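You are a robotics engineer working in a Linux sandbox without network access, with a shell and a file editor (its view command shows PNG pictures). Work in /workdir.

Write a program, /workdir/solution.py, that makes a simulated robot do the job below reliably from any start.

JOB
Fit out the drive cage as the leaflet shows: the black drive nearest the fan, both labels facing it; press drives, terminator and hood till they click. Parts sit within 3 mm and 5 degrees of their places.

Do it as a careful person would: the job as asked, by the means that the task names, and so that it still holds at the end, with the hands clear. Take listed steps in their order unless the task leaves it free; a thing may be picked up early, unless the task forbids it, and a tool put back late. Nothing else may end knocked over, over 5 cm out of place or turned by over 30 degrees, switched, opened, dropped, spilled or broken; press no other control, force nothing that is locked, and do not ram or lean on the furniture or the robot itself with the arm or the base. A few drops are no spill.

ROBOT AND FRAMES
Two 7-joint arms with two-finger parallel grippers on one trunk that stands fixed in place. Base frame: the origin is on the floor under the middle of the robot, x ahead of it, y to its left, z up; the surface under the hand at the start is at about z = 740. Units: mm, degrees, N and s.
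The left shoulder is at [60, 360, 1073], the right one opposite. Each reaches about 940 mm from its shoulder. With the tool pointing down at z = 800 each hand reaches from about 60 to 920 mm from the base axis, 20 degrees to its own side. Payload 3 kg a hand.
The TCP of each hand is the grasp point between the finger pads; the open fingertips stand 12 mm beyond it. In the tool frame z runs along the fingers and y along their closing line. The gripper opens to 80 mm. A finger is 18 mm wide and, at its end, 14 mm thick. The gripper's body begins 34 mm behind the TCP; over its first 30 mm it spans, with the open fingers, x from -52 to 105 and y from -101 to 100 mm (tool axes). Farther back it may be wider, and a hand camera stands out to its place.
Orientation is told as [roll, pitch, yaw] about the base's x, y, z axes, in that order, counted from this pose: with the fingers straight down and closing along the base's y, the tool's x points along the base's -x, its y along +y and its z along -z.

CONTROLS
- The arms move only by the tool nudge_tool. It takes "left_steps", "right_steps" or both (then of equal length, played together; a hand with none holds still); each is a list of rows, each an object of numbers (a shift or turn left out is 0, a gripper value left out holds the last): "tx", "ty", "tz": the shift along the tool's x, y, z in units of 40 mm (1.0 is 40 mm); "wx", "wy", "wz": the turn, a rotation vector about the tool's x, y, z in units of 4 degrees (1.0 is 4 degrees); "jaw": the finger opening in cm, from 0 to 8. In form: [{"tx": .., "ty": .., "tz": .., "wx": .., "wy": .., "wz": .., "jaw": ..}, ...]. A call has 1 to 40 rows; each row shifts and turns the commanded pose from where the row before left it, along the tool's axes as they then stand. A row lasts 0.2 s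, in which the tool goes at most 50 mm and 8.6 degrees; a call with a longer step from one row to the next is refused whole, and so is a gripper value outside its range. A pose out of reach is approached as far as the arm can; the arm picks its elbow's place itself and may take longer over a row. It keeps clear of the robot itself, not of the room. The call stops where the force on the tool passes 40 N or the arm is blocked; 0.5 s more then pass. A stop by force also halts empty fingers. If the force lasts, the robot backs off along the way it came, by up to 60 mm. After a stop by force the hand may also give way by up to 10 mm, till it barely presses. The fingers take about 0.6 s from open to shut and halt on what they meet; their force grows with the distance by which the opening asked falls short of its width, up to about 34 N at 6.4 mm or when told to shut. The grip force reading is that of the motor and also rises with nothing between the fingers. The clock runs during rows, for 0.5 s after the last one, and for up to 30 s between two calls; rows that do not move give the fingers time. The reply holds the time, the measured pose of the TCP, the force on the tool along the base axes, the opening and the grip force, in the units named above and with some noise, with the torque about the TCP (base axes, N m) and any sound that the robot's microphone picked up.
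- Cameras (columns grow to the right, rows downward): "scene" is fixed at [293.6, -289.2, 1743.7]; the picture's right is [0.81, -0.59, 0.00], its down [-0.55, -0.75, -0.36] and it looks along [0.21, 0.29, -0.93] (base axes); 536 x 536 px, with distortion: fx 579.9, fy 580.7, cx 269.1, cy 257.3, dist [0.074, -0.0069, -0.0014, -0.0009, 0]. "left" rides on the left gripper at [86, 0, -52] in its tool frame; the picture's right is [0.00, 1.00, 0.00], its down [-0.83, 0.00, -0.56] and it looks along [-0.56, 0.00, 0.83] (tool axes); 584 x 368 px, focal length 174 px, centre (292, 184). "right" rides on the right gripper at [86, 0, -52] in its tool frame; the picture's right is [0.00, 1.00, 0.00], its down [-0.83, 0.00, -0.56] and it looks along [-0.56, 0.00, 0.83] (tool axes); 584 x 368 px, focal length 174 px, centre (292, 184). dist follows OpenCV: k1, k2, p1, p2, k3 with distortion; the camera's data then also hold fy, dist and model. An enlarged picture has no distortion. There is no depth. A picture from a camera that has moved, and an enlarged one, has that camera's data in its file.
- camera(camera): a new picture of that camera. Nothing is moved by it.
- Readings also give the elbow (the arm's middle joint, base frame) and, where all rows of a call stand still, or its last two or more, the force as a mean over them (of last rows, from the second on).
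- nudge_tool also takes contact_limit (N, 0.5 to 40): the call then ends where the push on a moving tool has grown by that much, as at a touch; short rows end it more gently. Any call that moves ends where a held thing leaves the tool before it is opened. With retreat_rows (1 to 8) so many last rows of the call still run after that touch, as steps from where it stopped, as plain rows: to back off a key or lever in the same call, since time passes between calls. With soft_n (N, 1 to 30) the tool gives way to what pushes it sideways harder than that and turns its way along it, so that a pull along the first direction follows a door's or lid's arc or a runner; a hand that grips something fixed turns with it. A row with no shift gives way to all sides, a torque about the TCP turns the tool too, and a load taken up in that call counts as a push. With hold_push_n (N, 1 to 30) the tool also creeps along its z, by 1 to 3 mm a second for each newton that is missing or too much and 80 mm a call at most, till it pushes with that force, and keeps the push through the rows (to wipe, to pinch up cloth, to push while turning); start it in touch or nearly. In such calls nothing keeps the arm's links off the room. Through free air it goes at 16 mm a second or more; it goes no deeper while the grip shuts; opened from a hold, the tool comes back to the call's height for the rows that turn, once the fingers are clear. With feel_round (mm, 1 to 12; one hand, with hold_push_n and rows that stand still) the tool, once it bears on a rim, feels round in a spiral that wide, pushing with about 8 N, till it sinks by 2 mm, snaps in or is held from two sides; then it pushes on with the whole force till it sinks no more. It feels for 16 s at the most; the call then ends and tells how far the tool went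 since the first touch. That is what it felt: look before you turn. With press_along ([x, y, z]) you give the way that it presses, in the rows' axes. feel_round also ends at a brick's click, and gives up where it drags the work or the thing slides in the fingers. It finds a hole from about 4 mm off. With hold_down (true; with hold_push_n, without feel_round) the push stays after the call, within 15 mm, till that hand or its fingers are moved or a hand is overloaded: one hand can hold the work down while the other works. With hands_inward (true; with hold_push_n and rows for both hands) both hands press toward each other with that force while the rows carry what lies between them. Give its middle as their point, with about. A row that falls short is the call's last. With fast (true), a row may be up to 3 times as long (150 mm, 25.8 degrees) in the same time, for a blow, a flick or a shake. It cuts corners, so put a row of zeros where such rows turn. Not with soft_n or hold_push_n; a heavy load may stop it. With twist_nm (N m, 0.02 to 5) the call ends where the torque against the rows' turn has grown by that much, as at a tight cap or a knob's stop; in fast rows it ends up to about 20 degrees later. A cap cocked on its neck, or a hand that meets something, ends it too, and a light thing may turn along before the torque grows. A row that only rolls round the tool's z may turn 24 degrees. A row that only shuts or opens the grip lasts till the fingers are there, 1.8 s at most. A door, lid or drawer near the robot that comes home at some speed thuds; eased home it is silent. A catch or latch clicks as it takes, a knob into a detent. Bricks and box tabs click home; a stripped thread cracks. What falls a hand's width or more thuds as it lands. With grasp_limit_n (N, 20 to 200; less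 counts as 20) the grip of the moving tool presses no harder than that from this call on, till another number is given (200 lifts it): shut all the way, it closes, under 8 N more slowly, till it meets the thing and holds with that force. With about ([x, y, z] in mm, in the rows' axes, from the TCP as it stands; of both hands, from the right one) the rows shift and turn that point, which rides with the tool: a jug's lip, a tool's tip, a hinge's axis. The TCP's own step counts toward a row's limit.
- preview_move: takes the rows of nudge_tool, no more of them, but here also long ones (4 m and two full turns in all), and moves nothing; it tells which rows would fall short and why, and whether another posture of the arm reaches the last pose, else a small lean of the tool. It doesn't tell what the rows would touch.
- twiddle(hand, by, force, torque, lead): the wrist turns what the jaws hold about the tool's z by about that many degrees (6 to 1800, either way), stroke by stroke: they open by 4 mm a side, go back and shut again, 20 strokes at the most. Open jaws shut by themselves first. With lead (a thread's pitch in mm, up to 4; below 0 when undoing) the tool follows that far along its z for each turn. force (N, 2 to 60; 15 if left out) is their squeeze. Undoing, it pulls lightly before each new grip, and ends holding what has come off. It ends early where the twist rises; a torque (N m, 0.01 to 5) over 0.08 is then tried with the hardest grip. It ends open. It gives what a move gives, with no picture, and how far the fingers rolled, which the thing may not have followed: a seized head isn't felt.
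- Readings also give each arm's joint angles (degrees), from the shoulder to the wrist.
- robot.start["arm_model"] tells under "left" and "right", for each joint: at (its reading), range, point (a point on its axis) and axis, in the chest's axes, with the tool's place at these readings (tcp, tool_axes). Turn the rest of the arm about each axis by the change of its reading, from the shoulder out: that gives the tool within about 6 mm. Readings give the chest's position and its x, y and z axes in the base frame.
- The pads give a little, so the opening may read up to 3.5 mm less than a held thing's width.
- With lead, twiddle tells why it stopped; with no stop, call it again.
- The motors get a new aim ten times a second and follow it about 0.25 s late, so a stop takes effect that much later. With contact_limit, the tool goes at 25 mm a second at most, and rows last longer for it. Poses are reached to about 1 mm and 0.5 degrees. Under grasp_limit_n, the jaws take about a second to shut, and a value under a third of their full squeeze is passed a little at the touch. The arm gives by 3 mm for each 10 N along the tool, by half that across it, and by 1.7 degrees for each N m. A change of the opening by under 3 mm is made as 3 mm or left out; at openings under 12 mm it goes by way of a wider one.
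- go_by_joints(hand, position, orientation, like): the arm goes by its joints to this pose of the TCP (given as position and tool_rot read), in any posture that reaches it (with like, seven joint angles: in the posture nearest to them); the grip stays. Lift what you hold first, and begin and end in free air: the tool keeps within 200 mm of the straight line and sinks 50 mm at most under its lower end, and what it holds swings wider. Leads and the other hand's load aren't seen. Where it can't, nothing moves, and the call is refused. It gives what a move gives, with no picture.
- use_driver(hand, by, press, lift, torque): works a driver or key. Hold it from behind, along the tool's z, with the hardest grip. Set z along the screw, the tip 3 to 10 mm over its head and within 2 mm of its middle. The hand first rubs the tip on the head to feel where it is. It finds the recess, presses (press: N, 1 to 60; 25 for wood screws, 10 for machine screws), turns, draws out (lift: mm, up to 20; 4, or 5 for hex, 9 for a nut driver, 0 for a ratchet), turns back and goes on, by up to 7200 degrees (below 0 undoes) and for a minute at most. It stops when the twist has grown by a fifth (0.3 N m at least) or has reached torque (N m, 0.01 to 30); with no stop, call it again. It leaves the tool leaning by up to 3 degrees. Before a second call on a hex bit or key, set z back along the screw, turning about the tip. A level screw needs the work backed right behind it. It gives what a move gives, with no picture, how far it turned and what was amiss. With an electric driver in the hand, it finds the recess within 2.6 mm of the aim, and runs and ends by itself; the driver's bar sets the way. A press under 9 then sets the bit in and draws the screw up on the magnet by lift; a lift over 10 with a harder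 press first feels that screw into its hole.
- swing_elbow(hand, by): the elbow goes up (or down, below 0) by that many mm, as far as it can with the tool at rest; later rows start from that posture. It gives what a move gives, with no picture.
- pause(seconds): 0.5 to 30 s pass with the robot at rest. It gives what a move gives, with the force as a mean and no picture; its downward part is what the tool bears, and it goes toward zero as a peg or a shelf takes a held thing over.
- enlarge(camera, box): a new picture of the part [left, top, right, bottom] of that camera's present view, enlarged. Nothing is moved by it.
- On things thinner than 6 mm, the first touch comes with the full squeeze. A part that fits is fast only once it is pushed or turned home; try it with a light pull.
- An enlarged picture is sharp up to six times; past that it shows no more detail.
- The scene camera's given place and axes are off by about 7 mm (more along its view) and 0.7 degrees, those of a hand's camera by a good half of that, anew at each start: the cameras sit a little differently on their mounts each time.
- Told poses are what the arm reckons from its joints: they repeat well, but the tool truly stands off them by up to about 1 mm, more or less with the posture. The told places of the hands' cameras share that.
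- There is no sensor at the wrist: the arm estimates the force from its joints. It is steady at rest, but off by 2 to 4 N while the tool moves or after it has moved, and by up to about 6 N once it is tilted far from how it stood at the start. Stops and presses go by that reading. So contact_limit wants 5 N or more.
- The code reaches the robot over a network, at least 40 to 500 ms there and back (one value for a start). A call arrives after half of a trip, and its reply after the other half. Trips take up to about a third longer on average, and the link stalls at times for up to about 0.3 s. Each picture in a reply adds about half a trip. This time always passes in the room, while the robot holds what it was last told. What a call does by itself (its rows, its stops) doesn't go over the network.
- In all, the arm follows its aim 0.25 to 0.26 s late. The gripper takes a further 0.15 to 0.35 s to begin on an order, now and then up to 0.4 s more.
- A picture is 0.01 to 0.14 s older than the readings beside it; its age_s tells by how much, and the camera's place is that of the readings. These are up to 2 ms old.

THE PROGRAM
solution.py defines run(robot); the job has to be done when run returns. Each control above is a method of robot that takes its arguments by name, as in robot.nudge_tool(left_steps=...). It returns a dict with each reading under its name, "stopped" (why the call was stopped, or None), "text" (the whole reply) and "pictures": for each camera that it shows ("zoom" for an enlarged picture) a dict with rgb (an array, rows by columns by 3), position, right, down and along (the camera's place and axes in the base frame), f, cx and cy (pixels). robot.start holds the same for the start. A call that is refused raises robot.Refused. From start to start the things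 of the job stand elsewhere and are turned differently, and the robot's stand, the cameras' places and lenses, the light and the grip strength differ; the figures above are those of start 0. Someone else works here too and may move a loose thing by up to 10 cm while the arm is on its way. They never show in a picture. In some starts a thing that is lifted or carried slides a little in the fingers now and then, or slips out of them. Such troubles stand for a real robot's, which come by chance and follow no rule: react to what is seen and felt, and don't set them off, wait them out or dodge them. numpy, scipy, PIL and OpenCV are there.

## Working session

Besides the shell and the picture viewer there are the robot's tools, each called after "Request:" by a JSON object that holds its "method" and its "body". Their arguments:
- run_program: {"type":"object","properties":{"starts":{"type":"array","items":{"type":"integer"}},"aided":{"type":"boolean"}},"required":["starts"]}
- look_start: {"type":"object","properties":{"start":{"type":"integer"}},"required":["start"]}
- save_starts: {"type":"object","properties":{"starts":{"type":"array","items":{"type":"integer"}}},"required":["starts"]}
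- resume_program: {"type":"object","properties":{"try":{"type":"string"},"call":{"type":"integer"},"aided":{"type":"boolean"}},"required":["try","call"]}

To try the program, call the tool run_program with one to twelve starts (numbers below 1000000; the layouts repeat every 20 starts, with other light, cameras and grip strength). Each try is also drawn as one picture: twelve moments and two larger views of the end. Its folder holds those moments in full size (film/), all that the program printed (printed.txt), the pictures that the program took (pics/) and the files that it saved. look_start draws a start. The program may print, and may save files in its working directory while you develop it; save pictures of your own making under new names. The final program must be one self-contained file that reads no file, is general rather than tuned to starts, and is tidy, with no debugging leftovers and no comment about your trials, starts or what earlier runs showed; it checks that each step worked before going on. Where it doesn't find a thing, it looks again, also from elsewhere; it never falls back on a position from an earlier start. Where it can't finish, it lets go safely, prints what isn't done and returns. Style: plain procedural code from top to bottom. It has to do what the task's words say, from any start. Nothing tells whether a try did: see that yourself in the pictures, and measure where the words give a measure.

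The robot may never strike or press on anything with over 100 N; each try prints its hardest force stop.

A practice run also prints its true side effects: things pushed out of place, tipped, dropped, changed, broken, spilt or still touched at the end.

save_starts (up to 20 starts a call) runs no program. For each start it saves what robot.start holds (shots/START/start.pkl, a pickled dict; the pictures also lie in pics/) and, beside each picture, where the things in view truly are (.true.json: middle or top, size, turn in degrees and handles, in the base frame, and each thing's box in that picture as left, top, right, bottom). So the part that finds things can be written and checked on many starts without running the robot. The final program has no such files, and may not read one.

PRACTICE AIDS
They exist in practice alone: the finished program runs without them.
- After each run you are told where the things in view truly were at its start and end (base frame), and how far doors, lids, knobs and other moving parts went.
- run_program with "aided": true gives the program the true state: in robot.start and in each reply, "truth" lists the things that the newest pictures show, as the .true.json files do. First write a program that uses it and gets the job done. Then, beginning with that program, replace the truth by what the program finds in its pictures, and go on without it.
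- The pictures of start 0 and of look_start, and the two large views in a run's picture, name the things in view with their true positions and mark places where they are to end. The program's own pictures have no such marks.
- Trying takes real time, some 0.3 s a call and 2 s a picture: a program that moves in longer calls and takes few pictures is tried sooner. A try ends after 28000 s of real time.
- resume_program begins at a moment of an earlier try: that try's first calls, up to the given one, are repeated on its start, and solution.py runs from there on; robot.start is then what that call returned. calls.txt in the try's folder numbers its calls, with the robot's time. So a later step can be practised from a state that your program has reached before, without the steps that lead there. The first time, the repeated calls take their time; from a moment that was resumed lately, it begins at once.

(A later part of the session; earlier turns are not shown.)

```bash
cd /workdir && ls && wc -l p*.py hooks.py debug.py && cat build.py && cat hooks.py && cat debug.py
```

```text
DROPS
ONLY
RESUME
__pycache__
bak020
bak_c6a
build.py
c1.py
c2.py
c3.py
c4.py
c5.py
c6.py
c7.py
crop.py
d1.py
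d2.py
d3.py
d4.py
d5.py
debug.py
dev.py
e1.py
e2.py
e3.py
ed.py
f.sh
fit1.py
fit2.py
fit3.py
fit4.py
found_a.pkl
found_b.pkl
geo.py
hooks.py
lg.py
loc.py
lost.pkl
lost.py
main.py
models.py
mont.py
mv.py
o1.txt
o2.txt
ov.py
p1_shapes.py
p2_vision.py
p3_motion.py
p4_plan.py
p5_job.py
pics
r1.py
r2.py
refit.py
rp.py
runs
shots
solution.py
sp.py
st.py
start0
t.py
t2.py
t3.py
t4.py
t5.py
t6.py
tp.py
tp2.py
tp3.py
tp4.py
tr.py
truth.py
tv.py
tv2.py
tv3.py
tv4.py
v
x1.pkl
x2.pkl
x3.pkl
x4.pkl
  257 p1_shapes.py
  279 p2_vision.py
  245 p3_motion.py
  409 p4_plan.py
  270 p5_job.py
   72 hooks.py
   64 debug.py
 1596 total
import sys
src=''.join(open(f'/workdir/{f}').read() for f in('p1_shapes.py','p2_vision.py','p3_motion.py','p4_plan.py','p5_job.py'))
open('/workdir/main.py','w').write(src)
open('/workdir/solution.py','w').write(src+(open('/workdir/debug.py').read() if sys.argv[1]=='dev' else ''))
compile(open('/workdir/solution.py').read(),'solution.py','exec')
def _snap(tag):
    pickle.dump(copy.deepcopy(dict(ARMS=ARMS, WORLD=WORLD, BASE=BASE, CLICKED=CLICKED, HINTS=HINTS, keep={k: NOW.get(k) for k in ("clicks", "wall", "back")})), open(f"state_{DBG['calls']}.pkl", "wb")); return tag
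def _sag(h): return "sag", round(posture(h, tool(h))[0][2] - NOW[h + "_elbow"][2]), np.array(NOW[h + "_joint angles"]).round().astype(int).tolist()
_trace("best_match", None, lambda r, shape, g, *a, **k: (_name(shape), len(g), None if r[0] is None else _st(r[0]), round(float(r[1]), 2)), 1)
_trace("calibrate", lambda h: h, lambda r, h: (untwist(ARMS[h]["mount"]), _st(WORLD["cage"]), NOW.get("residual")))
_trace("take_stock", lambda h, n, a: n)
_trace("discover", lambda h, n, *a: n)
def _tru(name, pose):
    TN = {'rail':'guide rail','fan':'fan cassette','filter':'dust filter','terminator':'terminator','hood':'cage hood','black drive':'black disk drive','silver drive':'silver disk drive'}
    c = outline(name, pose).mean(0); T = [t for t in NOW.get("truth") or [] if t["name"] == TN[kind(name)] and "centre" in t]
    if not T: return "no truth"
    t = min(T, key=lambda t: np.linalg.norm(c - t["centre"]))
    return f"err {c - t['centre']} tilt {np.degrees(np.arccos(pose[2, 2])):.0f}/{t.get('tilt')} at {c.round()} zrow {pose[2, :3]}"
_trace("seek", lambda n: n, lambda r, n: _tru(n, WORLD[n]))
_trace("inspect", None, lambda r, n, p: r)
_trace("ranked", None, lambda r, n, g, *a: (len(g), [(round(float(x), 2), _tru(n, p)[:44]) for p, x in r[:4]]), 1)
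_trace("next_leg", None, lambda r, n, g: (_snap(""), r[0]["hand"], "cost", round(float(r[0]["cost"]), 1), "w", round(float(r[0]["width"])), "skew", untwist(inv(r[0]["after"]) @ r[0]["before"])[3:], "lean", [round(float(np.degrees(np.arccos(-(p @ r[0]["after"])[2, 2])))) for p in (WORLD[n], pose_of(r[1][0]) @ r[1][1])], "to", r[1][0], _st(r[1][1]), "tool on part", _st(r[0]["after"] @ DOWN)))
_trace("measure", None, lambda r, h, b, s: _tru(ARMS[h]["held"], tool(h) @ ARMS[h]["grip"]))
_trace("straighten", None, lambda r, h: _sag(h)) if 0 else None
_trace("put_back", lambda h: h)
_trace("install", lambda n, *a: _snap("=========== " + n))
_trace("pick", None, lambda r, n, w, g: (lambda h: (h, "w", NOW[h + "_width"], "F", NOW[h + "_force"], _st(inv(ARMS[h]["grip"]) @ DOWN), *_sag(h)))(w["hand"]))
_trace("align", None, lambda r, h, b, s: (untwist(inv(pose_of(b) @ s) @ tool(h) @ ARMS[h]["grip"]), *_sag(h)))
_trace("insert", None, lambda r, h, b, s: untwist(inv(pose_of(b) @ s) @ tool(h) @ ARMS[h]["grip"]))
_trace("press", None, lambda r, h, *a: (untwist(inv(WORLD["cage"] @ SEATS[ARMS[h]["held"]]) @ tool(h) @ ARMS[h]["grip"]), NOW[h + "_force"]))
_trace("bear", None, lambda r, h, f: (np.round(NOW[h + "_force"] - f, 1), round(f[2]), untwist(inv(ARMS[h]["goal"]) @ tool(h) @ ARMS[h]["grip"])))
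_trace("seated", None, lambda r, *a: r)
_trace("sink", None, lambda r, *a: round(r, 1))
# ---- practice drops: /workdir/DROPS holds a python expression -> set of names, given rng
if os.path.exists("/workdir/DROPS"):
    _follow, _insert, _wake = follow, insert, wake
    def wake(robot):
        _wake(robot)
        DBG["rng"] = rng = np.random.default_rng(int(abs(hash(tuple(np.round(robot.start["pictures"]["left"]["position"], 2)))) % 2**31))
        DBG["drops"] = set(eval(open("/workdir/DROPS").read(), dict(globals(), rng=rng))); L("DROPS", DBG["drops"])
    def insert(hand, base, seat):
        if ARMS[hand]["held"] in DBG.get("drops", ()):
            DBG["drops"].remove(ARMS[hand]["held"]); DBG["frac"] = DBG["rng"].uniform(.2, 1.1)
        return _insert(hand, base, seat)
    def follow(hand, poses, jaw=None, **o):
        if DBG.get("frac") and ARMS[hand]["held"]:
            k = min(int(DBG.pop("frac") * len(poses)), len(poses)); L("DROP at row", k, "of", len(poses))
            poses = (list(poses) + [poses[-1]] * 4)[:k + 4]; arm = ARMS[hand]
            for first in range(0, len(poses), 40):
                batch = poses[first:first + 40]
                rows = [dict(zip(("tx", "ty", "tz", "wx", "wy", "wz"), (untwist(inv(a) @ b) / (40, 40, 40, 4, 4, 4)).tolist())) for a, b in zip([arm["aim"]] + batch, batch)]
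                if first <= k - 1 < first + 40: rows[k - 1 - first]["jaw"] = min(arm["width"] / 10 + .8, 8)
                st = call("nudge_tool", **{hand + "_steps": rows})["stopped"]; arm["aim"] = tool(hand) if st else batch[-1]
                if st: break
            return _follow(hand, [arm["aim"]], 0)
        return _follow(hand, poses, jaw, **o)

if os.path.exists("/workdir/ONLY"):
    _fit_out = fit_out
    def fit_out(to_do):
        to_do[:] = eval(open("/workdir/ONLY").read()); return _fit_out(to_do)
import builtins, warnings
warnings.filterwarnings("ignore", message="Gimbal")
def print(*a):
    L("PRINT", *a)
    if not str(a[0]).startswith("Trouble"): builtins.print(*a)
def restore(path):
    wake(robot); S = pickle.load(open(path, "rb"))
    for k in ("WORLD", "BASE", "HINTS"): globals()[k].update(S[k])
    CLICKED.update(S["CLICKED"]); NOW.update(S["keep"])
    for h in ARMS: ARMS[h].update({k: v for k, v in S["ARMS"][h].items() if k != "aim"})
_glide = glide
def glide(hand, poses, jaw=None):
    try: _glide(hand, poses, jaw)
    except Trouble as e:
        if "arrive" in str(e): L("GLIDE", hand, "want", _st(poses[-1] @ DOWN), "is", _st(tool(hand) @ DOWN), NOW[hand + "_joint angles"], NOW[hand + "_force"], posture(hand, poses[-1])[2:], NOW["text"][:300])
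        raise


# ================================================================== DEBUG HOOKS (dev builds only)
import os, pickle, sys, time, traceback, copy
DBG = dict(n=0, calls=0, log=open("log.txt", "w"), fits=[], t0=time.time(), pics={}, mute=0)
np.set_printoptions(precision=2, suppress=True, linewidth=200)
def L(*a):
    print(f"[{DBG['calls']:3d} {NOW.get('time', 0):5.0f}]", *a, file=DBG["log"], flush=True)
_call, _fit, _look, _run = call, fit, look, run
def call(control, **k):
    try: r = _call(control, **k)
    except Trouble as e:
        DBG["calls"] += 1; L("REFUSED", e); raise
    DBG["calls"] += 1
    if control == "nudge_tool":
        h = "left" if "left_steps" in k else "right"
        extra = {x: r[x] for x in r if not x.startswith(("left", "right", "chest", "head", "stop")) and x not in ("time", "text", "pictures", "truth")}
        st = r["stopped"] or ""
        st = "TOUCH" if "as much as was asked" in st else "!!" + st[:260] if st else ""
        if st or extra or "hold_push_n" in k:
            L("  nudge", h, len(k[h + "_steps"]), k.get("contact_limit", "push%s" % k["hold_push_n"] if "hold_push_n" in k else ""), "F", r[h + "_force"], "w", r[h + "_width"], "z", r[h + "_position"][2], st, extra or "")
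    return r
def look(hand, points=None):
    p = _look(hand, points); DBG["n"] += 1; p["n"] = DBG["n"]
    DBG["pics"][p["n"]] = {k: v for k, v in p.items() if k not in ("slopes", "screen")} | dict(tool=tool(hand), width=NOW[hand + "_width"], hand=hand, truth=NOW.get("truth"), mount=ARMS[hand]["mount"])
    return p
def _name(shape):
    return next((k for k, s in SHAPES.items() if s is shape), "set")
def fit(shape, guess, pictures, scene, spread, axes=None):
    pose, share = _fit(shape, guess, pictures, scene, spread, axes)
    ax = axes if axes is not None else guess @ frame((shape["low"] + shape["high"]) / 2)
    who = sys._getframe(1).f_code.co_name
    if who == 'refine': who = sys._getframe(2).f_code.co_name
    if not DBG["mute"]:
        L(f"  fit#{len(DBG['fits'])} {who} {_name(shape)} pic{pictures[0].get('n')} f={pictures[0]['f']:.0f} share={share:.2f} d=", untwist(inv(ax) @ pose @ inv(guess) @ ax))
        DBG["fits"].append(dict(name=_name(shape), guess=guess, pose=pose, share=share, pics=[p.get("n") for p in pictures], scene=[(_name(s), p) for s, p in scene], spread=spread, axes=axes, who=who))
    return pose, share
def _trace(fname, show=lambda *a, **k: "", after=None, mute=0):
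    f = globals()[fname]
    def g(*a, **k):
        if show is not None: L(fname, show(*a, **k))
        DBG["mute"] += mute
        try: r = f(*a, **k)
        except Trouble as e:
            L("TROUBLE in", fname, e); raise
        finally: DBG["mute"] -= mute
        if after: L(" ", fname, "->", after(r, *a, **k))
        return r
    globals()[fname] = g
def _st(p): return np.r_[p[:3, 3], Rotation.from_matrix(p[:3, :3]).as_euler("xyz", degrees=True)]
exec(open("/workdir/hooks.py").read())
def run(robot):
    try:
        if os.path.exists("/workdir/RESUME"):
            globals()["robot"] = robot; exec(open("/workdir/RESUME").read(), globals())
        else:
            _run(robot)
    except Exception:
        L(traceback.format_exc()); print(traceback.format_exc()[-400:])
    finally:
        for p in DBG["pics"].values(): p["rgb"] = cv2.imencode(".png", p["rgb"])[1]
        pickle.dump(dict(pics=DBG["pics"], fits=DBG["fits"]), open("dbg.pkl", "wb"))
        L("end real", round(time.time() - DBG["t0"]), "clicks", NOW.get("clicks"))
        print("real s", round(time.time() - DBG["t0"]), "pics", DBG["n"], "clicks", NOW.get("clicks"))
```

```bash
cd /workdir && cat p1_shapes.py
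```

```text
"""Fit out the drive cage: rails, silver drive, black drive, fan, filter, terminator, hood.

Every thing is a small set of bevelled blocks. Its pose is found by laying the edges of these blocks on the
edges in the hand cameras' pictures. Poses are 4 x 4 matrices in the base frame; units are mm, degrees and N.
"""
import functools
import itertools

import cv2
import numpy as np
from scipy.optimize import least_squares, linear_sum_assignment
from scipy.spatial.transform import Rotation

# ---------------------------------------------------------------------------------------------- poses


def frame(at=(0, 0, 0), angles=(0, 0, 0)):
    pose = np.eye(4)
    pose[:3, :3] = Rotation.from_euler("xyz", angles, degrees=True).as_matrix()
    pose[:3, 3] = at
    return pose


def twist(step):
    """The pose for a shift and a rotation vector."""
    pose = frame(step[:3])
    pose[:3, :3] = Rotation.from_rotvec(step[3:], degrees=True).as_matrix()
    return pose


def untwist(pose):
    return np.r_[pose[:3, 3], Rotation.from_matrix(pose[:3, :3]).as_rotvec(degrees=True)]


def raised(pose, by, up=(0, 0, 1)):
    return frame(np.multiply(by, up)) @ pose


def carry(pose, points):
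    points = np.asarray(points, float)
    return points @ pose[..., :3, :3].swapaxes(-1, -2) + (pose[:, None, :3, 3] if pose.ndim > 2 else pose[:3, 3])


def unit(vectors):
    return vectors / np.maximum(np.linalg.norm(vectors, axis=-1, keepdims=True), 1e-9)


def dot(first, second):
    return (first * second).sum(-1, keepdims=True)


def wrap(angle):
    return (angle + 180) % 360 - 180


def heading(pose):
    return np.degrees(np.arctan2(pose[..., 1, 0], pose[..., 0, 0]))


inv = np.linalg.inv
DOWN, HALF_TURN = frame(angles=(0, 180, 0)), frame(angles=(0, 0, 180))
LOT = np.random.default_rng(0)

# --------------------------------------------------------------------------------------------- shapes

TABLE = 740.0
GREY, SLATE, CREAM, WHITE = (175, 175, 175), (85, 85, 90), (190, 186, 165), (210, 207, 195)
GREEN, STEEL, ORANGE, BLACK = (60, 85, 68), (105, 135, 155), (150, 78, 42), (50, 50, 51)
SILVER, TEAL, NAVY, PAPER = (185, 185, 185), (75, 145, 130), (85, 110, 155), (235, 232, 225)
MESH, BOARD = (120, 121, 124), (48, 115, 66)


def block(x, y, z, colour, bevel=(0, 0, 0, 0), rise=0):
    """A box; over its top `rise` mm the sides at x[0], x[1], y[0] and y[1] draw in by `bevel`."""
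    inset = [*(bevel[:2] if x[0] < x[1] else bevel[1::-1]), *(bevel[2:] if y[0] < y[1] else bevel[:1:-1])]
    body = [[*sorted(x), *sorted(y), z[0], z[1] - rise, 0, 0, 0, 0, *colour]]
    return body + ([[*sorted(x), *sorted(y), z[1] - rise, z[1], *inset, *colour]] if rise else [])


def slab(size, z, colour, at=(0, 0)):
    return block(at[0] + np.array([-.5, .5]) * size[0], at[1] + np.array([-.5, .5]) * size[1], z, colour)


def walls(outer, inner, z, colour, at=(0, 0), bevel=0, rise=0):
    (x, y), (a, b), (c, d) = at, np.divide(outer, 2), np.divide(inner, 2)
    blocks = []
    for s in (-1, 1):
        blocks += block((x + s * c, x + s * a), (y - b, y + b), z, colour, (0, bevel, bevel, bevel), rise)
        blocks += block((x - a, x + a), (y + s * d, y + s * b), z, colour, (bevel, bevel, 0, bevel), rise)
    return blocks


def cage_blocks():
    """The origin is on the table under the middle of the drive well; the fan is towards -y."""
    blocks = slab((220, 178), (0, 6), SLATE, (25, -32)) + slab((111.2, 94), (6, 12), GREEN)
    blocks += walls((117.3, 100), (111.2, 93.8), (6, 144.9), CREAM, bevel=1.3, rise=2)
    blocks += walls((124.2, 107), (116, 99), (133.8, 136.8), CREAM)
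    for bay in (-25, 25):
        blocks += walls((64.7, 25.7), (47, 8), (12, 19.2), SLATE, (0, bay + 5.2))
        for s, t in itertools.product((-1, 1), (-1, 1)):
            blocks += block((s * 44.5, s * 55.6), (bay + t * 16.9, bay + t * 19.7), (12, 143.9), SLATE,
                            (0, 0, 1.2, 0), 2)
            blocks += block((s * 44.5, s * 47), (bay + t * 14.4, bay + t * 16.9), (12, 143.9), SLATE,
                            (0, 1.2, 0, 0), 2)
    for s in (-1, 1):
        blocks += block((s * 40.4, s * 43.6), (-50, -93.3), (6, 109.7), SLATE, (1.25, 0, 0, 0), 2)
        for y, bevel in (((-50, -54.6), (0, 1.25)), ((-80.3, -83.5), (1, 1)), ((-90.1, -93.3), (1.25, 0))):
            blocks += block((s * 35.6, s * 40.4), y, (44.7, 109.7), SLATE, (0, 0, *bevel), 2)
    blocks += block((-40.4, 40.4), (-93.3, -50), (39, 44.7), SLATE)
    blocks += slab((26, 61.8), (6, 11.5), GREEN, (108.2, -87))
    blocks += walls((14.7, 48.9), (8, 42.2), (11.5, 21.5), WHITE, (108.2, -87))
    return blocks + slab((70.3, 13.2), (6, 6.3), WHITE, (0, -108)) + slab((44.2, 8.2), (6, 6.3), WHITE, (108.2, -46.9))


def rail_holder_blocks():
    blocks = slab((210.3, 180), (0, 8.6), STEEL) + block((-103.2, 103.2), (85.4, 89.1), (8.6, 26.9), STEEL)
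    for x in (-78.3, -26.1, 26.1, 78.3):
        blocks += walls((14.9, 39.9), (10.1, 35.2), (8.6, 43.2), STEEL, (x, 38.1))
    blocks += walls((87.4, 32.1), (83, 27.7), (8.6, 23.1), STEEL, (-52.2, -50.2))
    return blocks + walls((87.4, 12.6), (83, 8.2), (8.6, 31.1), STEEL, (52.2, -50.2))


def drive_holder_blocks():
    blocks = slab((200, 250.5), (0, 8.2), STEEL) + block((-98.2, 98.2), (120.7, 124.4), (8.2, 26.2), STEEL)
    for y in (24.1, 84.3):
        blocks += walls((109.1, 33.5), (104.2, 28.4), (8.2, 48.7), STEEL, (-30.1, y))
    return blocks + walls((16.7, 51.3), (7.8, 42.6), (8.2, 17.7), STEEL, (72.2, -40.1))


def rail_blocks():
    """The groove opens towards +x."""
    blocks = block((-4, 0), (-13.4, 13.4), (0, 146), ORANGE, (0, 2.2, 1.4, 1.4), 3.6)
    for s in (-1, 1):
        blocks += block((-4, 4), (s * 13.4, s * 16.5), (0, 127.8), ORANGE, (0, 0, 2, 0), 2.3)
    return blocks


def drive_blocks(colour):
    """The label faces -y; the plug hangs below the origin."""
    return (slab((101.6, 26), (0, 147), colour) + block((-39.1, 39.1), (-13.1, -13), (33.8, 134), PAPER)
            + block((-44, 44), (13, 13.1), (4, 74), BOARD) + slab((46, 7), (-7, 0), BLACK, (0, 5.2)))


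def filter_blocks():
    blocks = slab((80, 6), (0, 7), WHITE) + slab((80, 6), (73, 80), WHITE) + slab((29.6, 5.7), (80, 102), WHITE)
    for x, width in ((-36.5, 7), (-11, 2), (11, 2), (36.5, 7)):
        blocks += slab((width, 6), (7, 73), WHITE, (x, 0))
    return blocks + slab((66, 4), (7, 73), MESH)


def solid(blocks):
    """The faces of the blocks as planes, and points along the edges that stand out, with their directions."""
    rows = np.array(blocks, float)
    corners = np.array([[(b[i] + k * (1 - 2 * i) * b[6 + i], b[2 + j] + k * (1 - 2 * j) * b[8 + j], b[4 + k])
                         for k, j, i in itertools.product((0, 1), repeat=3)] for b in rows])
    normals = np.zeros((len(rows), 6, 3))
    for side in range(6):
        normals[:, side, side // 2] = 2 * (side % 2) - 1
    normals[:, :4, 2] = rows[:, 6:10] / (rows[:, 5] - rows[:, 4])[:, None]
    normals = unit(normals)
    shape = dict(normals=normals, offsets=np.einsum("bfc,bkc->bfk", normals, corners).max(2), colours=rows[:, 10:],
                 lows=corners.min(1), highs=corners.max(1), low=corners.min((0, 1)), high=corners.max((0, 1)))
    points, along = [], []
    for box, (a, bit) in itertools.product(corners, itertools.product(range(8), (1, 2, 4))):
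        edge = box[a | bit] - box[a]
        length = np.linalg.norm(edge)
        if length > 1.2:
            count = max(1, int(length / (1.5 + length / 60)))
            points += [box[a] + edge * (i + .5) / count for i in range(count)]
            along += [edge / length] * count
    points, along = np.array(points), np.array(along)
    u = unit(np.cross(along, (.37, .51, .77)))
    buried = sum(distance(shape, points + .03 * (np.cos(a) * u + np.sin(a) * np.cross(along, u))) < 0
                 for a in np.arange(24) * np.pi / 12)
    return dict(shape, points=points[buried < 12], along=along[buried < 12])


def distance(shape, points):
    """About how far the points lie outside the shape."""
    above = shape["normals"].transpose(1, 0, 2) @ points.T - shape["offsets"].T[:, :, None]
    return above.max(0).min(0)


@functools.cache
def gripper(opening):
    """The hand with its camera and fingers, in the tool frame; all but the fingers with some room to spare."""
    blocks = (slab((54, 208), (-105, -33), GREY) + block((-57, -25), (-23, 23), (-83, -42), GREY)
              + block((25, 80), (-9, 9), (-108, -67), GREY) + block((69, 113), (-19, 19), (-91, -46), GREY)
              + slab((100, 100), (-250, -105), GREY) + slab((64, 204), (-148, -105), GREY))
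    return solid(blocks + finger_blocks(opening, 0))


def finger_blocks(opening, margin):
    blocks = []
    for s in (-1, 1):
        pad = s * (opening / 2 - margin / 3)
        blocks += block((-9 - margin, 9 + margin), (pad, s * (opening / 2 + 14.5 + margin)), (-10, 12 + margin), BLACK)
        blocks += block((-10.5 - margin, 10.5 + margin), (pad + s * 6, s * (opening / 2 + 29 + margin)), (-36, -8), GREY,
                        (0, 0, 0, 13), 16)
    return blocks


SHAPES = {
    "cage": solid(cage_blocks()),
    "rail holder": solid(rail_holder_blocks()),
    "drive holder": solid(drive_holder_blocks()),
    "rail": solid(rail_blocks()),
    "silver drive": solid(drive_blocks(SILVER)),
    "black drive": solid(drive_blocks(BLACK)),
    "fan": solid(slab((80.4, 25.2), (0, 79.3), BLACK) + slab((29.8, 10.9), (79.3, 101.5), BLACK)),
    "filter": solid(filter_blocks()),
    "terminator": solid(slab((15, 47.1), (0, 30.6), TEAL) + slab((5.7, 39.7), (-6.2, 0), SILVER)),
    "hood": solid(walls((124, 106.8), (118, 100.8), (0, 32), NAVY) + slab((124, 106.8), (32, 34.3), NAVY)
                  + slab((58.2, 11.8), (34.3, 53.6), BLACK)),
}


STOCK = {
    "rail holder": {**{f"rail {i + 1}": frame((x, 38.1, 9.6), (0, 0, 180 * (x > 0)))
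                       for i, x in enumerate((-78.3, -26.1, 26.1, 78.3))},
                    "fan": frame((-52.2, -50.2, 9.6)), "filter": frame((52.2, -50.2, 9.6))},
    "drive holder": {"silver drive": frame((-30.1, 84.3, 17.6)), "black drive": frame((-30.1, 24.1, 17.6)),
                     "terminator": frame((72.2, -40.1, 19.4)), "hood": frame((-30, -65, 9.4))},
}


def joined(pieces):
    """One shape made of several, each with its pose."""
    normals = [shape["normals"] @ pose[:3, :3].T for shape, pose in pieces]
    points = np.concatenate([carry(pose, shape["points"]) for shape, pose in pieces])
    return dict(normals=np.concatenate(normals), points=points, low=points.min(0), high=points.max(0),
                offsets=np.concatenate([shape["offsets"] + n @ pose[:3, 3] for n, (shape, pose) in zip(normals, pieces)]),
                along=np.concatenate([shape["along"] @ pose[:3, :3].T for shape, pose in pieces]),
                colours=np.concatenate([shape["colours"] for shape, _ in pieces]))


def kind(name):
    return name.rstrip(" 1234")


def shape_of(name):
    return SHAPES[kind(name)]


def standing(pose, height=TABLE):
    """The pose, set upright at this height."""
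    return frame((*pose[:2, 3], height), (0, 0, heading(pose)))


def middle_of(shape):
    return (shape["low"] + shape["high"]) / 2


def outline(name, pose):
    """The corners of the box round a thing."""
    return carry(pose, list(itertools.product(*zip(shape_of(name)["low"], shape_of(name)["high"]))))
```

```bash
cd /workdir && cat p2_vision.py
```

```text
# --------------------------------------------------------------------------------------------- vision


def tint(colours):
    return np.log((colours[..., ::2] + 14) / (colours[..., 1:2] + 14))


def prepare(shot, pose, screen):
    """A picture with its gradients. `screen` lists the shapes, with poses, that ride in front of the camera."""
    image = cv2.GaussianBlur(shot["rgb"].astype(np.float32), (0, 0), .8)
    slopes = [cv2.Sobel(image, -1, *axis, scale=1 / 8) for axis in ((1, 0), (0, 1))]
    grain = np.percentile(np.sqrt((slopes[0] ** 2 + slopes[1] ** 2).mean(2)), 35)
    faint = .008 * cv2.GaussianBlur(image.mean(2), (0, 0), 2) + 1.7 * np.float32(grain) + .1
    return dict(rgb=shot["rgb"], slopes=slopes, faint=faint, tint=tint(image), pose=pose, screen=screen, f=shot["f"],
                centre=np.array([shot["cx"], shot["cy"]]) - .5, size=np.array(shot["rgb"].shape[1::-1]))


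def project(picture, points):
    local = carry(inv(picture["pose"]), points)
    return picture["centre"] + picture["f"] * local[..., :2] / np.maximum(local[..., 2:], 1)


def rays_through(picture, pixels):
    return unit(np.c_[(pixels - picture["centre"]) / picture["f"], np.ones(len(pixels))]) @ picture["pose"][:3, :3].T


def sample(image, pixels):
    return cv2.remap(image, pixels.astype(np.float32), None, cv2.INTER_LINEAR, borderMode=cv2.BORDER_CONSTANT)


def cast(scene, origin, rays):
    """How far each ray goes into the scene, and the colour and normal of the face that it meets."""
    depth, face = np.full(len(rays), np.inf), np.full((len(rays), 6), np.nan)
    for shape, pose in scene:
        middle = carry(pose, middle_of(shape)) - origin
        radius = np.linalg.norm(shape["high"] - shape["low"]) / 2
        near = np.flatnonzero(np.linalg.norm(np.cross(rays, middle), axis=1) < radius)
        normals = shape["normals"] @ pose[:3, :3].T
        gap = (shape["offsets"] + normals @ (pose[:3, 3] - origin)).astype(np.float32)
        slope = (normals @ rays[near].T + 1e-9).astype(np.float32)
        length = gap[:, :, None] / slope
        entries = np.where(slope < 0, length, 0)
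        enter, leave = entries.max(1), np.where(slope < 0, np.inf, length).min(1)
        enter[(enter > leave) | (enter <= 0)] = np.inf
        hit = np.flatnonzero(enter.min(0) < depth[near])
        first = enter[:, hit].argmin(0)
        depth[near[hit]] = enter[first, hit]
        face[near[hit]] = np.c_[shape["colours"][first], normals[first, entries[first, :, hit].argmax(1)]]
    return depth, face


def edges_in(picture, shape, pose, scene):
    """The edge points that should show: place, pixel, normal in the picture, the colours on both sides, weight."""
    eye, scene = picture["pose"][:3, 3], scene + picture["screen"] + [(shape, pose)]
    points, along = carry(pose, shape["points"]), shape["along"] @ pose[:3, :3].T
    pixels = project(picture, points)
    tangent = project(picture, points + along) - pixels
    span = np.linalg.norm(points - eye, axis=1)
    square = np.minimum(np.linalg.norm(tangent, axis=1) * span / picture["f"], 1)
    keep = np.flatnonzero((np.abs(pixels - picture["size"] / 2) < picture["size"] / 2 - 4).all(1) & (square > .1))
    keep = keep[np.linspace(0, len(keep) - 1, min(len(keep), 2200)).astype(int)]
    keep = keep[cast(scene, eye, unit(points[keep] - eye))[0] > span[keep] - .3]
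    normal = unit(tangent[keep]) @ [[0, 1], [-1, 0]]
    beside = (pixels[keep] + np.multiply.outer((-2, -.3, .3, 2), normal)).reshape(-1, 2)
    faces = cast(scene, eye, rays_through(picture, beside))[1].reshape(4, len(keep), 6)
    change = (np.abs(np.diff(np.log(faces[..., :3] + 14), axis=0)).mean(2)
              + .2 * np.linalg.norm(np.diff(faces[..., 3:], axis=0), axis=2))
    own, crowd = np.nan_to_num(change[1], nan=.5) + .03, np.nan_to_num(change[::2]).sum(0)
    weight = square[keep] * np.clip(own / .5, .3, 1) * own / (own + 2 * crowd)
    return points[keep], pixels[keep], normal, faces[::3, :, :3], weight


def matches(picture, pixels, normal, colours, reach):
    """The clearest fitting edges of the picture across each point: their offsets in pixels and their strengths."""
    offsets = np.arange(-reach, reach + 1.)
    tangent = normal @ [[0, 1], [-1, 0]]
    spots = pixels[:, None] + offsets[:, None] * normal[:, None]
    gx, gy = (sum(sample(s, spots + k * tangent[:, None]) for k in (-1.5, 0, 1.5)) / 3 for s in picture["slopes"])
    across, along = (gx * v[:, :1, None] + gy * v[:, 1:, None] for v in (normal, tangent))
    size = np.sqrt((across ** 2).mean(2))
    clear = np.maximum(size - 1.5 * np.sqrt((along ** 2).mean(2)), 0) ** 2
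    strength = clear / (clear + sample(picture["faint"], spots) ** 2 + 1e-6)
    step = np.nan_to_num((colours[1] - colours[0]) / (colours.mean((0, 2))[:, None] + 14))
    agree = (unit(across) * unit(step)[:, None]).sum(2)
    strength *= 1 - np.clip(np.linalg.norm(step, axis=1, keepdims=True) - .7, 0, .7) * np.clip(.3 - agree, 0, 1)
    for side, wanted in zip((-2.5, 2.5), tint(colours)):
        miss = np.linalg.norm(sample(picture["tint"], spots + side * normal[:, None]) - wanted[:, None], axis=2)
        allowed = .3 + .3 * np.linalg.norm(wanted, axis=1, keepdims=True)
        strength *= .3 + .7 / (1 + np.nan_to_num(miss / allowed) ** 6)
    before, peak, after = size[:, :-2], size[:, 1:-1], size[:, 2:]
    strength = strength[:, 1:-1] * (peak > before) * (peak >= after)
    place = offsets[1:-1] + np.clip((after - before) / np.maximum(4 * peak - 2 * after - 2 * before, 1e-9), -.5, .5)
    best = np.argsort(-strength, axis=1)[:, :6]
    return np.take_along_axis(place, best, 1), np.take_along_axis(strength, best, 1)


def fit(shape, guess, pictures, scene, spread, axes=None):
    """Lay the shape's edges on those of the pictures; gives the pose and the share of edges found.

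    `spread` is the doubt about the guess, as three shifts and three turns in the frame `axes`.
    """
    if axes is None:
        axes = guess @ frame(middle_of(shape))
    spread, total, share = np.array(spread, float), np.zeros(6), 0
    for scale in (1, .2, .05):
        moved = [axes @ twist(total + nudge) @ inv(axes) for nudge in np.r_[np.zeros((1, 6)), np.diag(spread) / 100]]
        parts = []
        for picture in pictures:
            points, pixels, normal, colours, weight = edges_in(picture, shape, moved[0] @ guess, scene)
            if len(points):
                rate = np.stack([((project(picture, carry(m @ inv(moved[0]), points)) - pixels) * normal).sum(1) * 100
                                 for m in moved[1:]], 1)
                reach = int(np.clip(2.5 * scale * np.linalg.norm(rate, axis=1).max(), 7, 70))
                places, strengths = matches(picture, pixels, normal, colours, reach)
                grain = np.maximum(.3 * picture["f"] / np.linalg.norm(points - picture["pose"][:3, 3], axis=1), 1)
                parts.append((rate / grain[:, None], weight, places / grain[:, None], strengths))
        if sum(part[1].sum() for part in parts) < 6:
            return guess, 0
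        change, share = best_change(*map(np.concatenate, zip(*parts)), total / spread, scale)
        total += change * spread
    return axes @ twist(total) @ inv(axes) @ guess, share


def best_change(rate, weight, places, strengths, gone, scale):
    """The change of pose, in units of its doubt, that puts most points on edges: drawn by lot, then refined."""
    def agreement(changes, width, rows=slice(None)):
        miss = places[rows] - (changes @ rate[rows].T)[:, :, None]
        return strengths[rows] * np.exp(-.5 * (miss / width) ** 2), miss

    def share(changes, width, rows=slice(None)):
        return agreement(changes, width, rows)[0].max(2) @ weight[rows] / weight[rows].sum()

    # Points that alone pin down some direction count for more than those of a long edge.
    leverage = (rate @ inv((rate.T * weight) @ rate / weight.sum() + np.eye(6) / 20) * rate).sum(1)
    weight = weight * np.sqrt(leverage + .5)
    width = max(1.5, .18 * scale * np.linalg.norm(rate, axis=1).mean())
    changes = np.zeros((1, 6))
    if scale > .1:
        drawn = np.random.default_rng(0).normal(size=(int(2000 * scale), 6)) * scale
        merit = share(drawn, width, slice(None, None, 1 + len(rate) // 200))
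        changes = np.r_[changes, drawn[np.argsort(-merit)[:int(4 + 16 * scale)]]]
    for width in np.r_[np.geomspace(width, 1, 8), .9, .9]:
        pull, miss = agreement(changes, width)
        trust = pull * (weight * 120 / weight.sum() / width ** 2)[:, None] / (pull.sum(2, keepdims=True) + .2)
        normal = (rate.T * trust.sum(2)[:, None]) @ rate + np.eye(6)
        changes += np.linalg.solve(normal, ((trust * miss).sum(2) @ rate - changes - gone)[:, :, None])[:, :, 0]
    shares = share(changes, 1.2)
    best = np.argmax(shares - .003 * ((changes + gone) ** 2).sum(1))
    return changes[best], shares[best]


def search(shape, height, picture, around, radius, count):
    """Likely poses of an upright shape with its origin at this height, by its level edges as seen from above."""
    above = np.array([0, 0, 1e4])
    span = np.linalg.norm(shape["points"] - above, axis=1)
    top = np.flatnonzero((cast([(shape, np.eye(4))], above, unit(shape["points"] - above))[0] > span - 3)
                         & (np.abs(shape["along"][:, 2]) < .01))
    top = top[np.linspace(0, len(top) - 1, min(len(top), 200)).astype(int)]
    points, lengthwise = shape["points"][top], np.abs(shape["along"][top, 0]) > .5
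    extent = np.linalg.norm(points[:, :2], axis=1).max()
    cell = np.clip(extent / 55, 1.2, 2.5)
    inner, rim = int(radius / cell), int(extent / cell) + 2
    grid = np.stack(np.meshgrid(*[np.arange(-inner - rim, inner + rim + 1) * cell] * 2), 2) + around[:2]
    levels = np.round(points[:, 2] / 3).astype(int)
    layers = {}
    for level in set(levels):
        spots = project(picture, np.dstack([grid, np.full(grid.shape[:2], height + 3. * level)]))
        gx, gy = (sample(s, spots) for s in picture["slopes"])
        dx, dy = (gx * d[..., :1] + gy * d[..., 1:] for d in np.gradient(spots, axis=(1, 0)))
        turn, power = ((dx + 1j * dy) ** 2).sum(2), (gx ** 2 + gy ** 2).mean(2)
        clear = power / (power + 4 * sample(picture["faint"], spots) ** 2 + 1e-6)
        layers[level] = (clear * turn / (np.abs(turn) + 1e-12)).astype(np.complex64)
    found = []
    for yaw in np.arange(0, 360, 3):
        score, answers = np.zeros((2 * inner + 1,) * 2, np.float32), {}
        for level, layer in layers.items():
            aligned = (layer * np.complex64(np.exp(-2j * np.radians(yaw)))).real
            for flag in (False, True):
                answer = np.maximum(-aligned if flag else aligned, 0)
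                answers[level, flag] = cv2.dilate(answer * answer * answer, np.ones((3, 3)))
        shifts = np.round(carry(frame(angles=(0, 0, yaw)), points)[:, :2] / cell).astype(int) + rim
        for (x, y), level, flag in zip(shifts, levels, lengthwise):
            score += answers[level, flag][y:y + len(score), x:x + len(score)]
        score = cv2.GaussianBlur(score, (0, 0), .8)
        for y, x in np.argwhere((score == cv2.dilate(score, np.ones((9, 9)))) & (score > .6 * score.max())):
            found.append((score[y, x], yaw, *grid[y + rim, x + rim]))
    poses = []
    for _, yaw, x, y in sorted(found, reverse=True):
        if all(np.hypot(*(pose[:2, 3] - (x, y))) > 10 or abs(wrap(heading(pose) - yaw)) > 15 for pose in poses):
            poses.append(frame((x, y, height), (0, 0, yaw)))
        if len(poses) == count:
            break
    return poses


def likeness(picture, colours, scene):
    """At half size: how much more each pixel looks like each colour than like the known scene; the scene's depth."""
    image = np.log(cv2.resize(picture["rgb"].astype(np.float32), None, None, .5, .5, cv2.INTER_AREA) + 14)
    rays = rays_through(picture, np.argwhere(image[..., 0])[:, ::-1] * 2 + .5)
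    hits = [cast(scene + picture["screen"], picture["pose"][:3, 3], some) for some in np.array_split(rays, 8)]
    depth, face = (np.concatenate(part).reshape(*image.shape[:2], -1) for part in zip(*hits))
    bare = np.isinf(depth[..., 0])
    face[bare] = (*GREY, 0, 0, 1)
    image -= np.median(image[bare], 0) - np.log(np.add(GREY, 14))

    def odds(colour, shade):
        wanted = np.log(colour + 14)
        miss, doubt = image - wanted, .025 + .2 * wanted.std(-1)
        return np.exp(-.5 * ((miss.mean(2) - shade) / .35) ** 2 - .5 * (miss.std(2) / doubt) ** 2)

    known, maps = odds(face[..., :3], .55 * face[..., 5] - .5) + .05, []
    for colour in colours:
        expected = cv2.dilate((face[..., :3] == colour).all(2).astype(np.uint8), np.ones((3, 3)))
        maps.append(np.minimum(.6 - known / (odds(colour, -.1) + known), 1 - expected))
    return np.array(maps), depth[..., 0]


def skin(shape):
    """Points spread over a shape's faces, counted from its middle, with their colours and normals."""
    size, samples = shape["high"] - shape["low"], []
    for way in np.r_[np.eye(3), -np.eye(3)]:
        rays = unit(size * LOT.uniform(-.5, .5, (int(70 / abs(size @ way) / (1 / size).sum()) + 3, 3)) - 3e3 * way)
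        depth, face = cast([(shape, np.eye(4))], middle_of(shape) + 3e3 * way, rays)
        met = np.isfinite(depth)
        samples.append(np.c_[3e3 * way + rays[met] * depth[met, None], face[met]])
    return np.split(np.concatenate(samples), 3, axis=1)


def locate(shape, pictures, scene, around, radius, count):
    """Likely poses of a shape that may lie anyhow: those at which it covers blots of its colours in all pictures."""
    half = (shape["high"] - shape["low"]) / 2
    points, colours, normals = skin(shape)
    colours, paint, counts = np.unique(colours, axis=0, return_inverse=True, return_counts=True)
    ring = np.array([p for p in itertools.product((-1, -.6, 0, .6, 1), repeat=3) if (np.abs(p) == 1).sum() == 2])
    ring = ring * half + np.trunc(ring) * 5
    views = [(picture, *likeness(picture, colours, scene)) for picture in pictures]

    def read(picture, maps, depth, spots, layer=0):
        x, y = np.moveaxis(np.round(project(picture, spots) / 2 - .25).astype(int), -1, 0)
        inside = (x >= 0) & (y >= 0) & (x < depth.shape[1]) & (y < depth.shape[0])
        x, y, span = x * inside, y * inside, np.linalg.norm(spots - picture["pose"][:3, 3], axis=-1)
        return maps[layer, y, x] * inside * (depth[y, x] > span - 3)

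    def merit(states):
        axes = Rotation.from_rotvec(states[:, 3:]).as_matrix()
        spots, beside = (local @ axes.transpose(0, 2, 1) + states[:, None, :3] for local in (points, ring))
        total = -np.maximum(TABLE - 1 - spots[..., 2], 0).max(1) / 10
        for picture, maps, depth in views:
            eye = (picture["pose"][:3, 3] - states[:, None, :3]) @ axes
            facing = np.maximum(unit(eye[:, 0]) @ normals.T, 0)
            ends = [(side * half - eye) / (ring - eye) for side in (-1, 1)]
            outside = np.minimum(*ends).max(2) > np.maximum(*ends).min(2)
            total += (read(picture, maps, depth, spots, paint.ravel()) * facing).sum(1) / 50
            total -= (read(picture, np.maximum(maps.max(0), 0)[None], depth, beside) * outside).sum(1) / 40
        return total

    cloud, odds = LOT.uniform((-radius, -radius, 0), (radius, radius, 200), (300000, 3)) + (*around[:2], TABLE), 0
    for picture, maps, depth in views:
        blots = cv2.blur(maps[counts > len(points) / 8].max(0), (3, 3))
        too_wide = np.ones([int(np.median(half) * picture["f"] / 250) + 6] * 2)
        odds += read(picture, (blots - cv2.morphologyEx(blots, cv2.MORPH_OPEN, too_wide).clip(0))[None], depth, cloud)
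    odds = odds.clip(0) ** 3 + 1e-9
    states = np.c_[LOT.choice(cloud, 1500, p=odds / odds.sum()), Rotation.from_quat(LOT.normal(size=(1500, 4))).as_rotvec()]
    merits = merit(states)
    for step in np.geomspace(18, 1.5, 90):
        change = LOT.normal(size=states.shape) * LOT.uniform(0, 1.2 * step, (len(states), 1))
        turns = Rotation.from_rotvec(change[:, 3:] * 1.3 / np.linalg.norm(half)) * Rotation.from_rotvec(states[:, 3:])
        tried = np.c_[states[:, :3] + change[:, :3], turns.as_rotvec()]
        scores = merit(tried)
        states, merits = np.where((scores > merits)[:, None], tried, states), np.maximum(scores, merits)
        keep = np.argsort(-merits)[:int(len(merits) * .97) + 3]
        states, merits = states[keep], merits[keep]
    best = []
    for state in states:
        if len(best) < count and all(np.linalg.norm((state - other)[:3]) > 15 for other in best):
            best.append(state)
    return [twist(np.r_[state[:3], np.degrees(state[3:])]) @ frame(-middle_of(shape)) for state in best]
```

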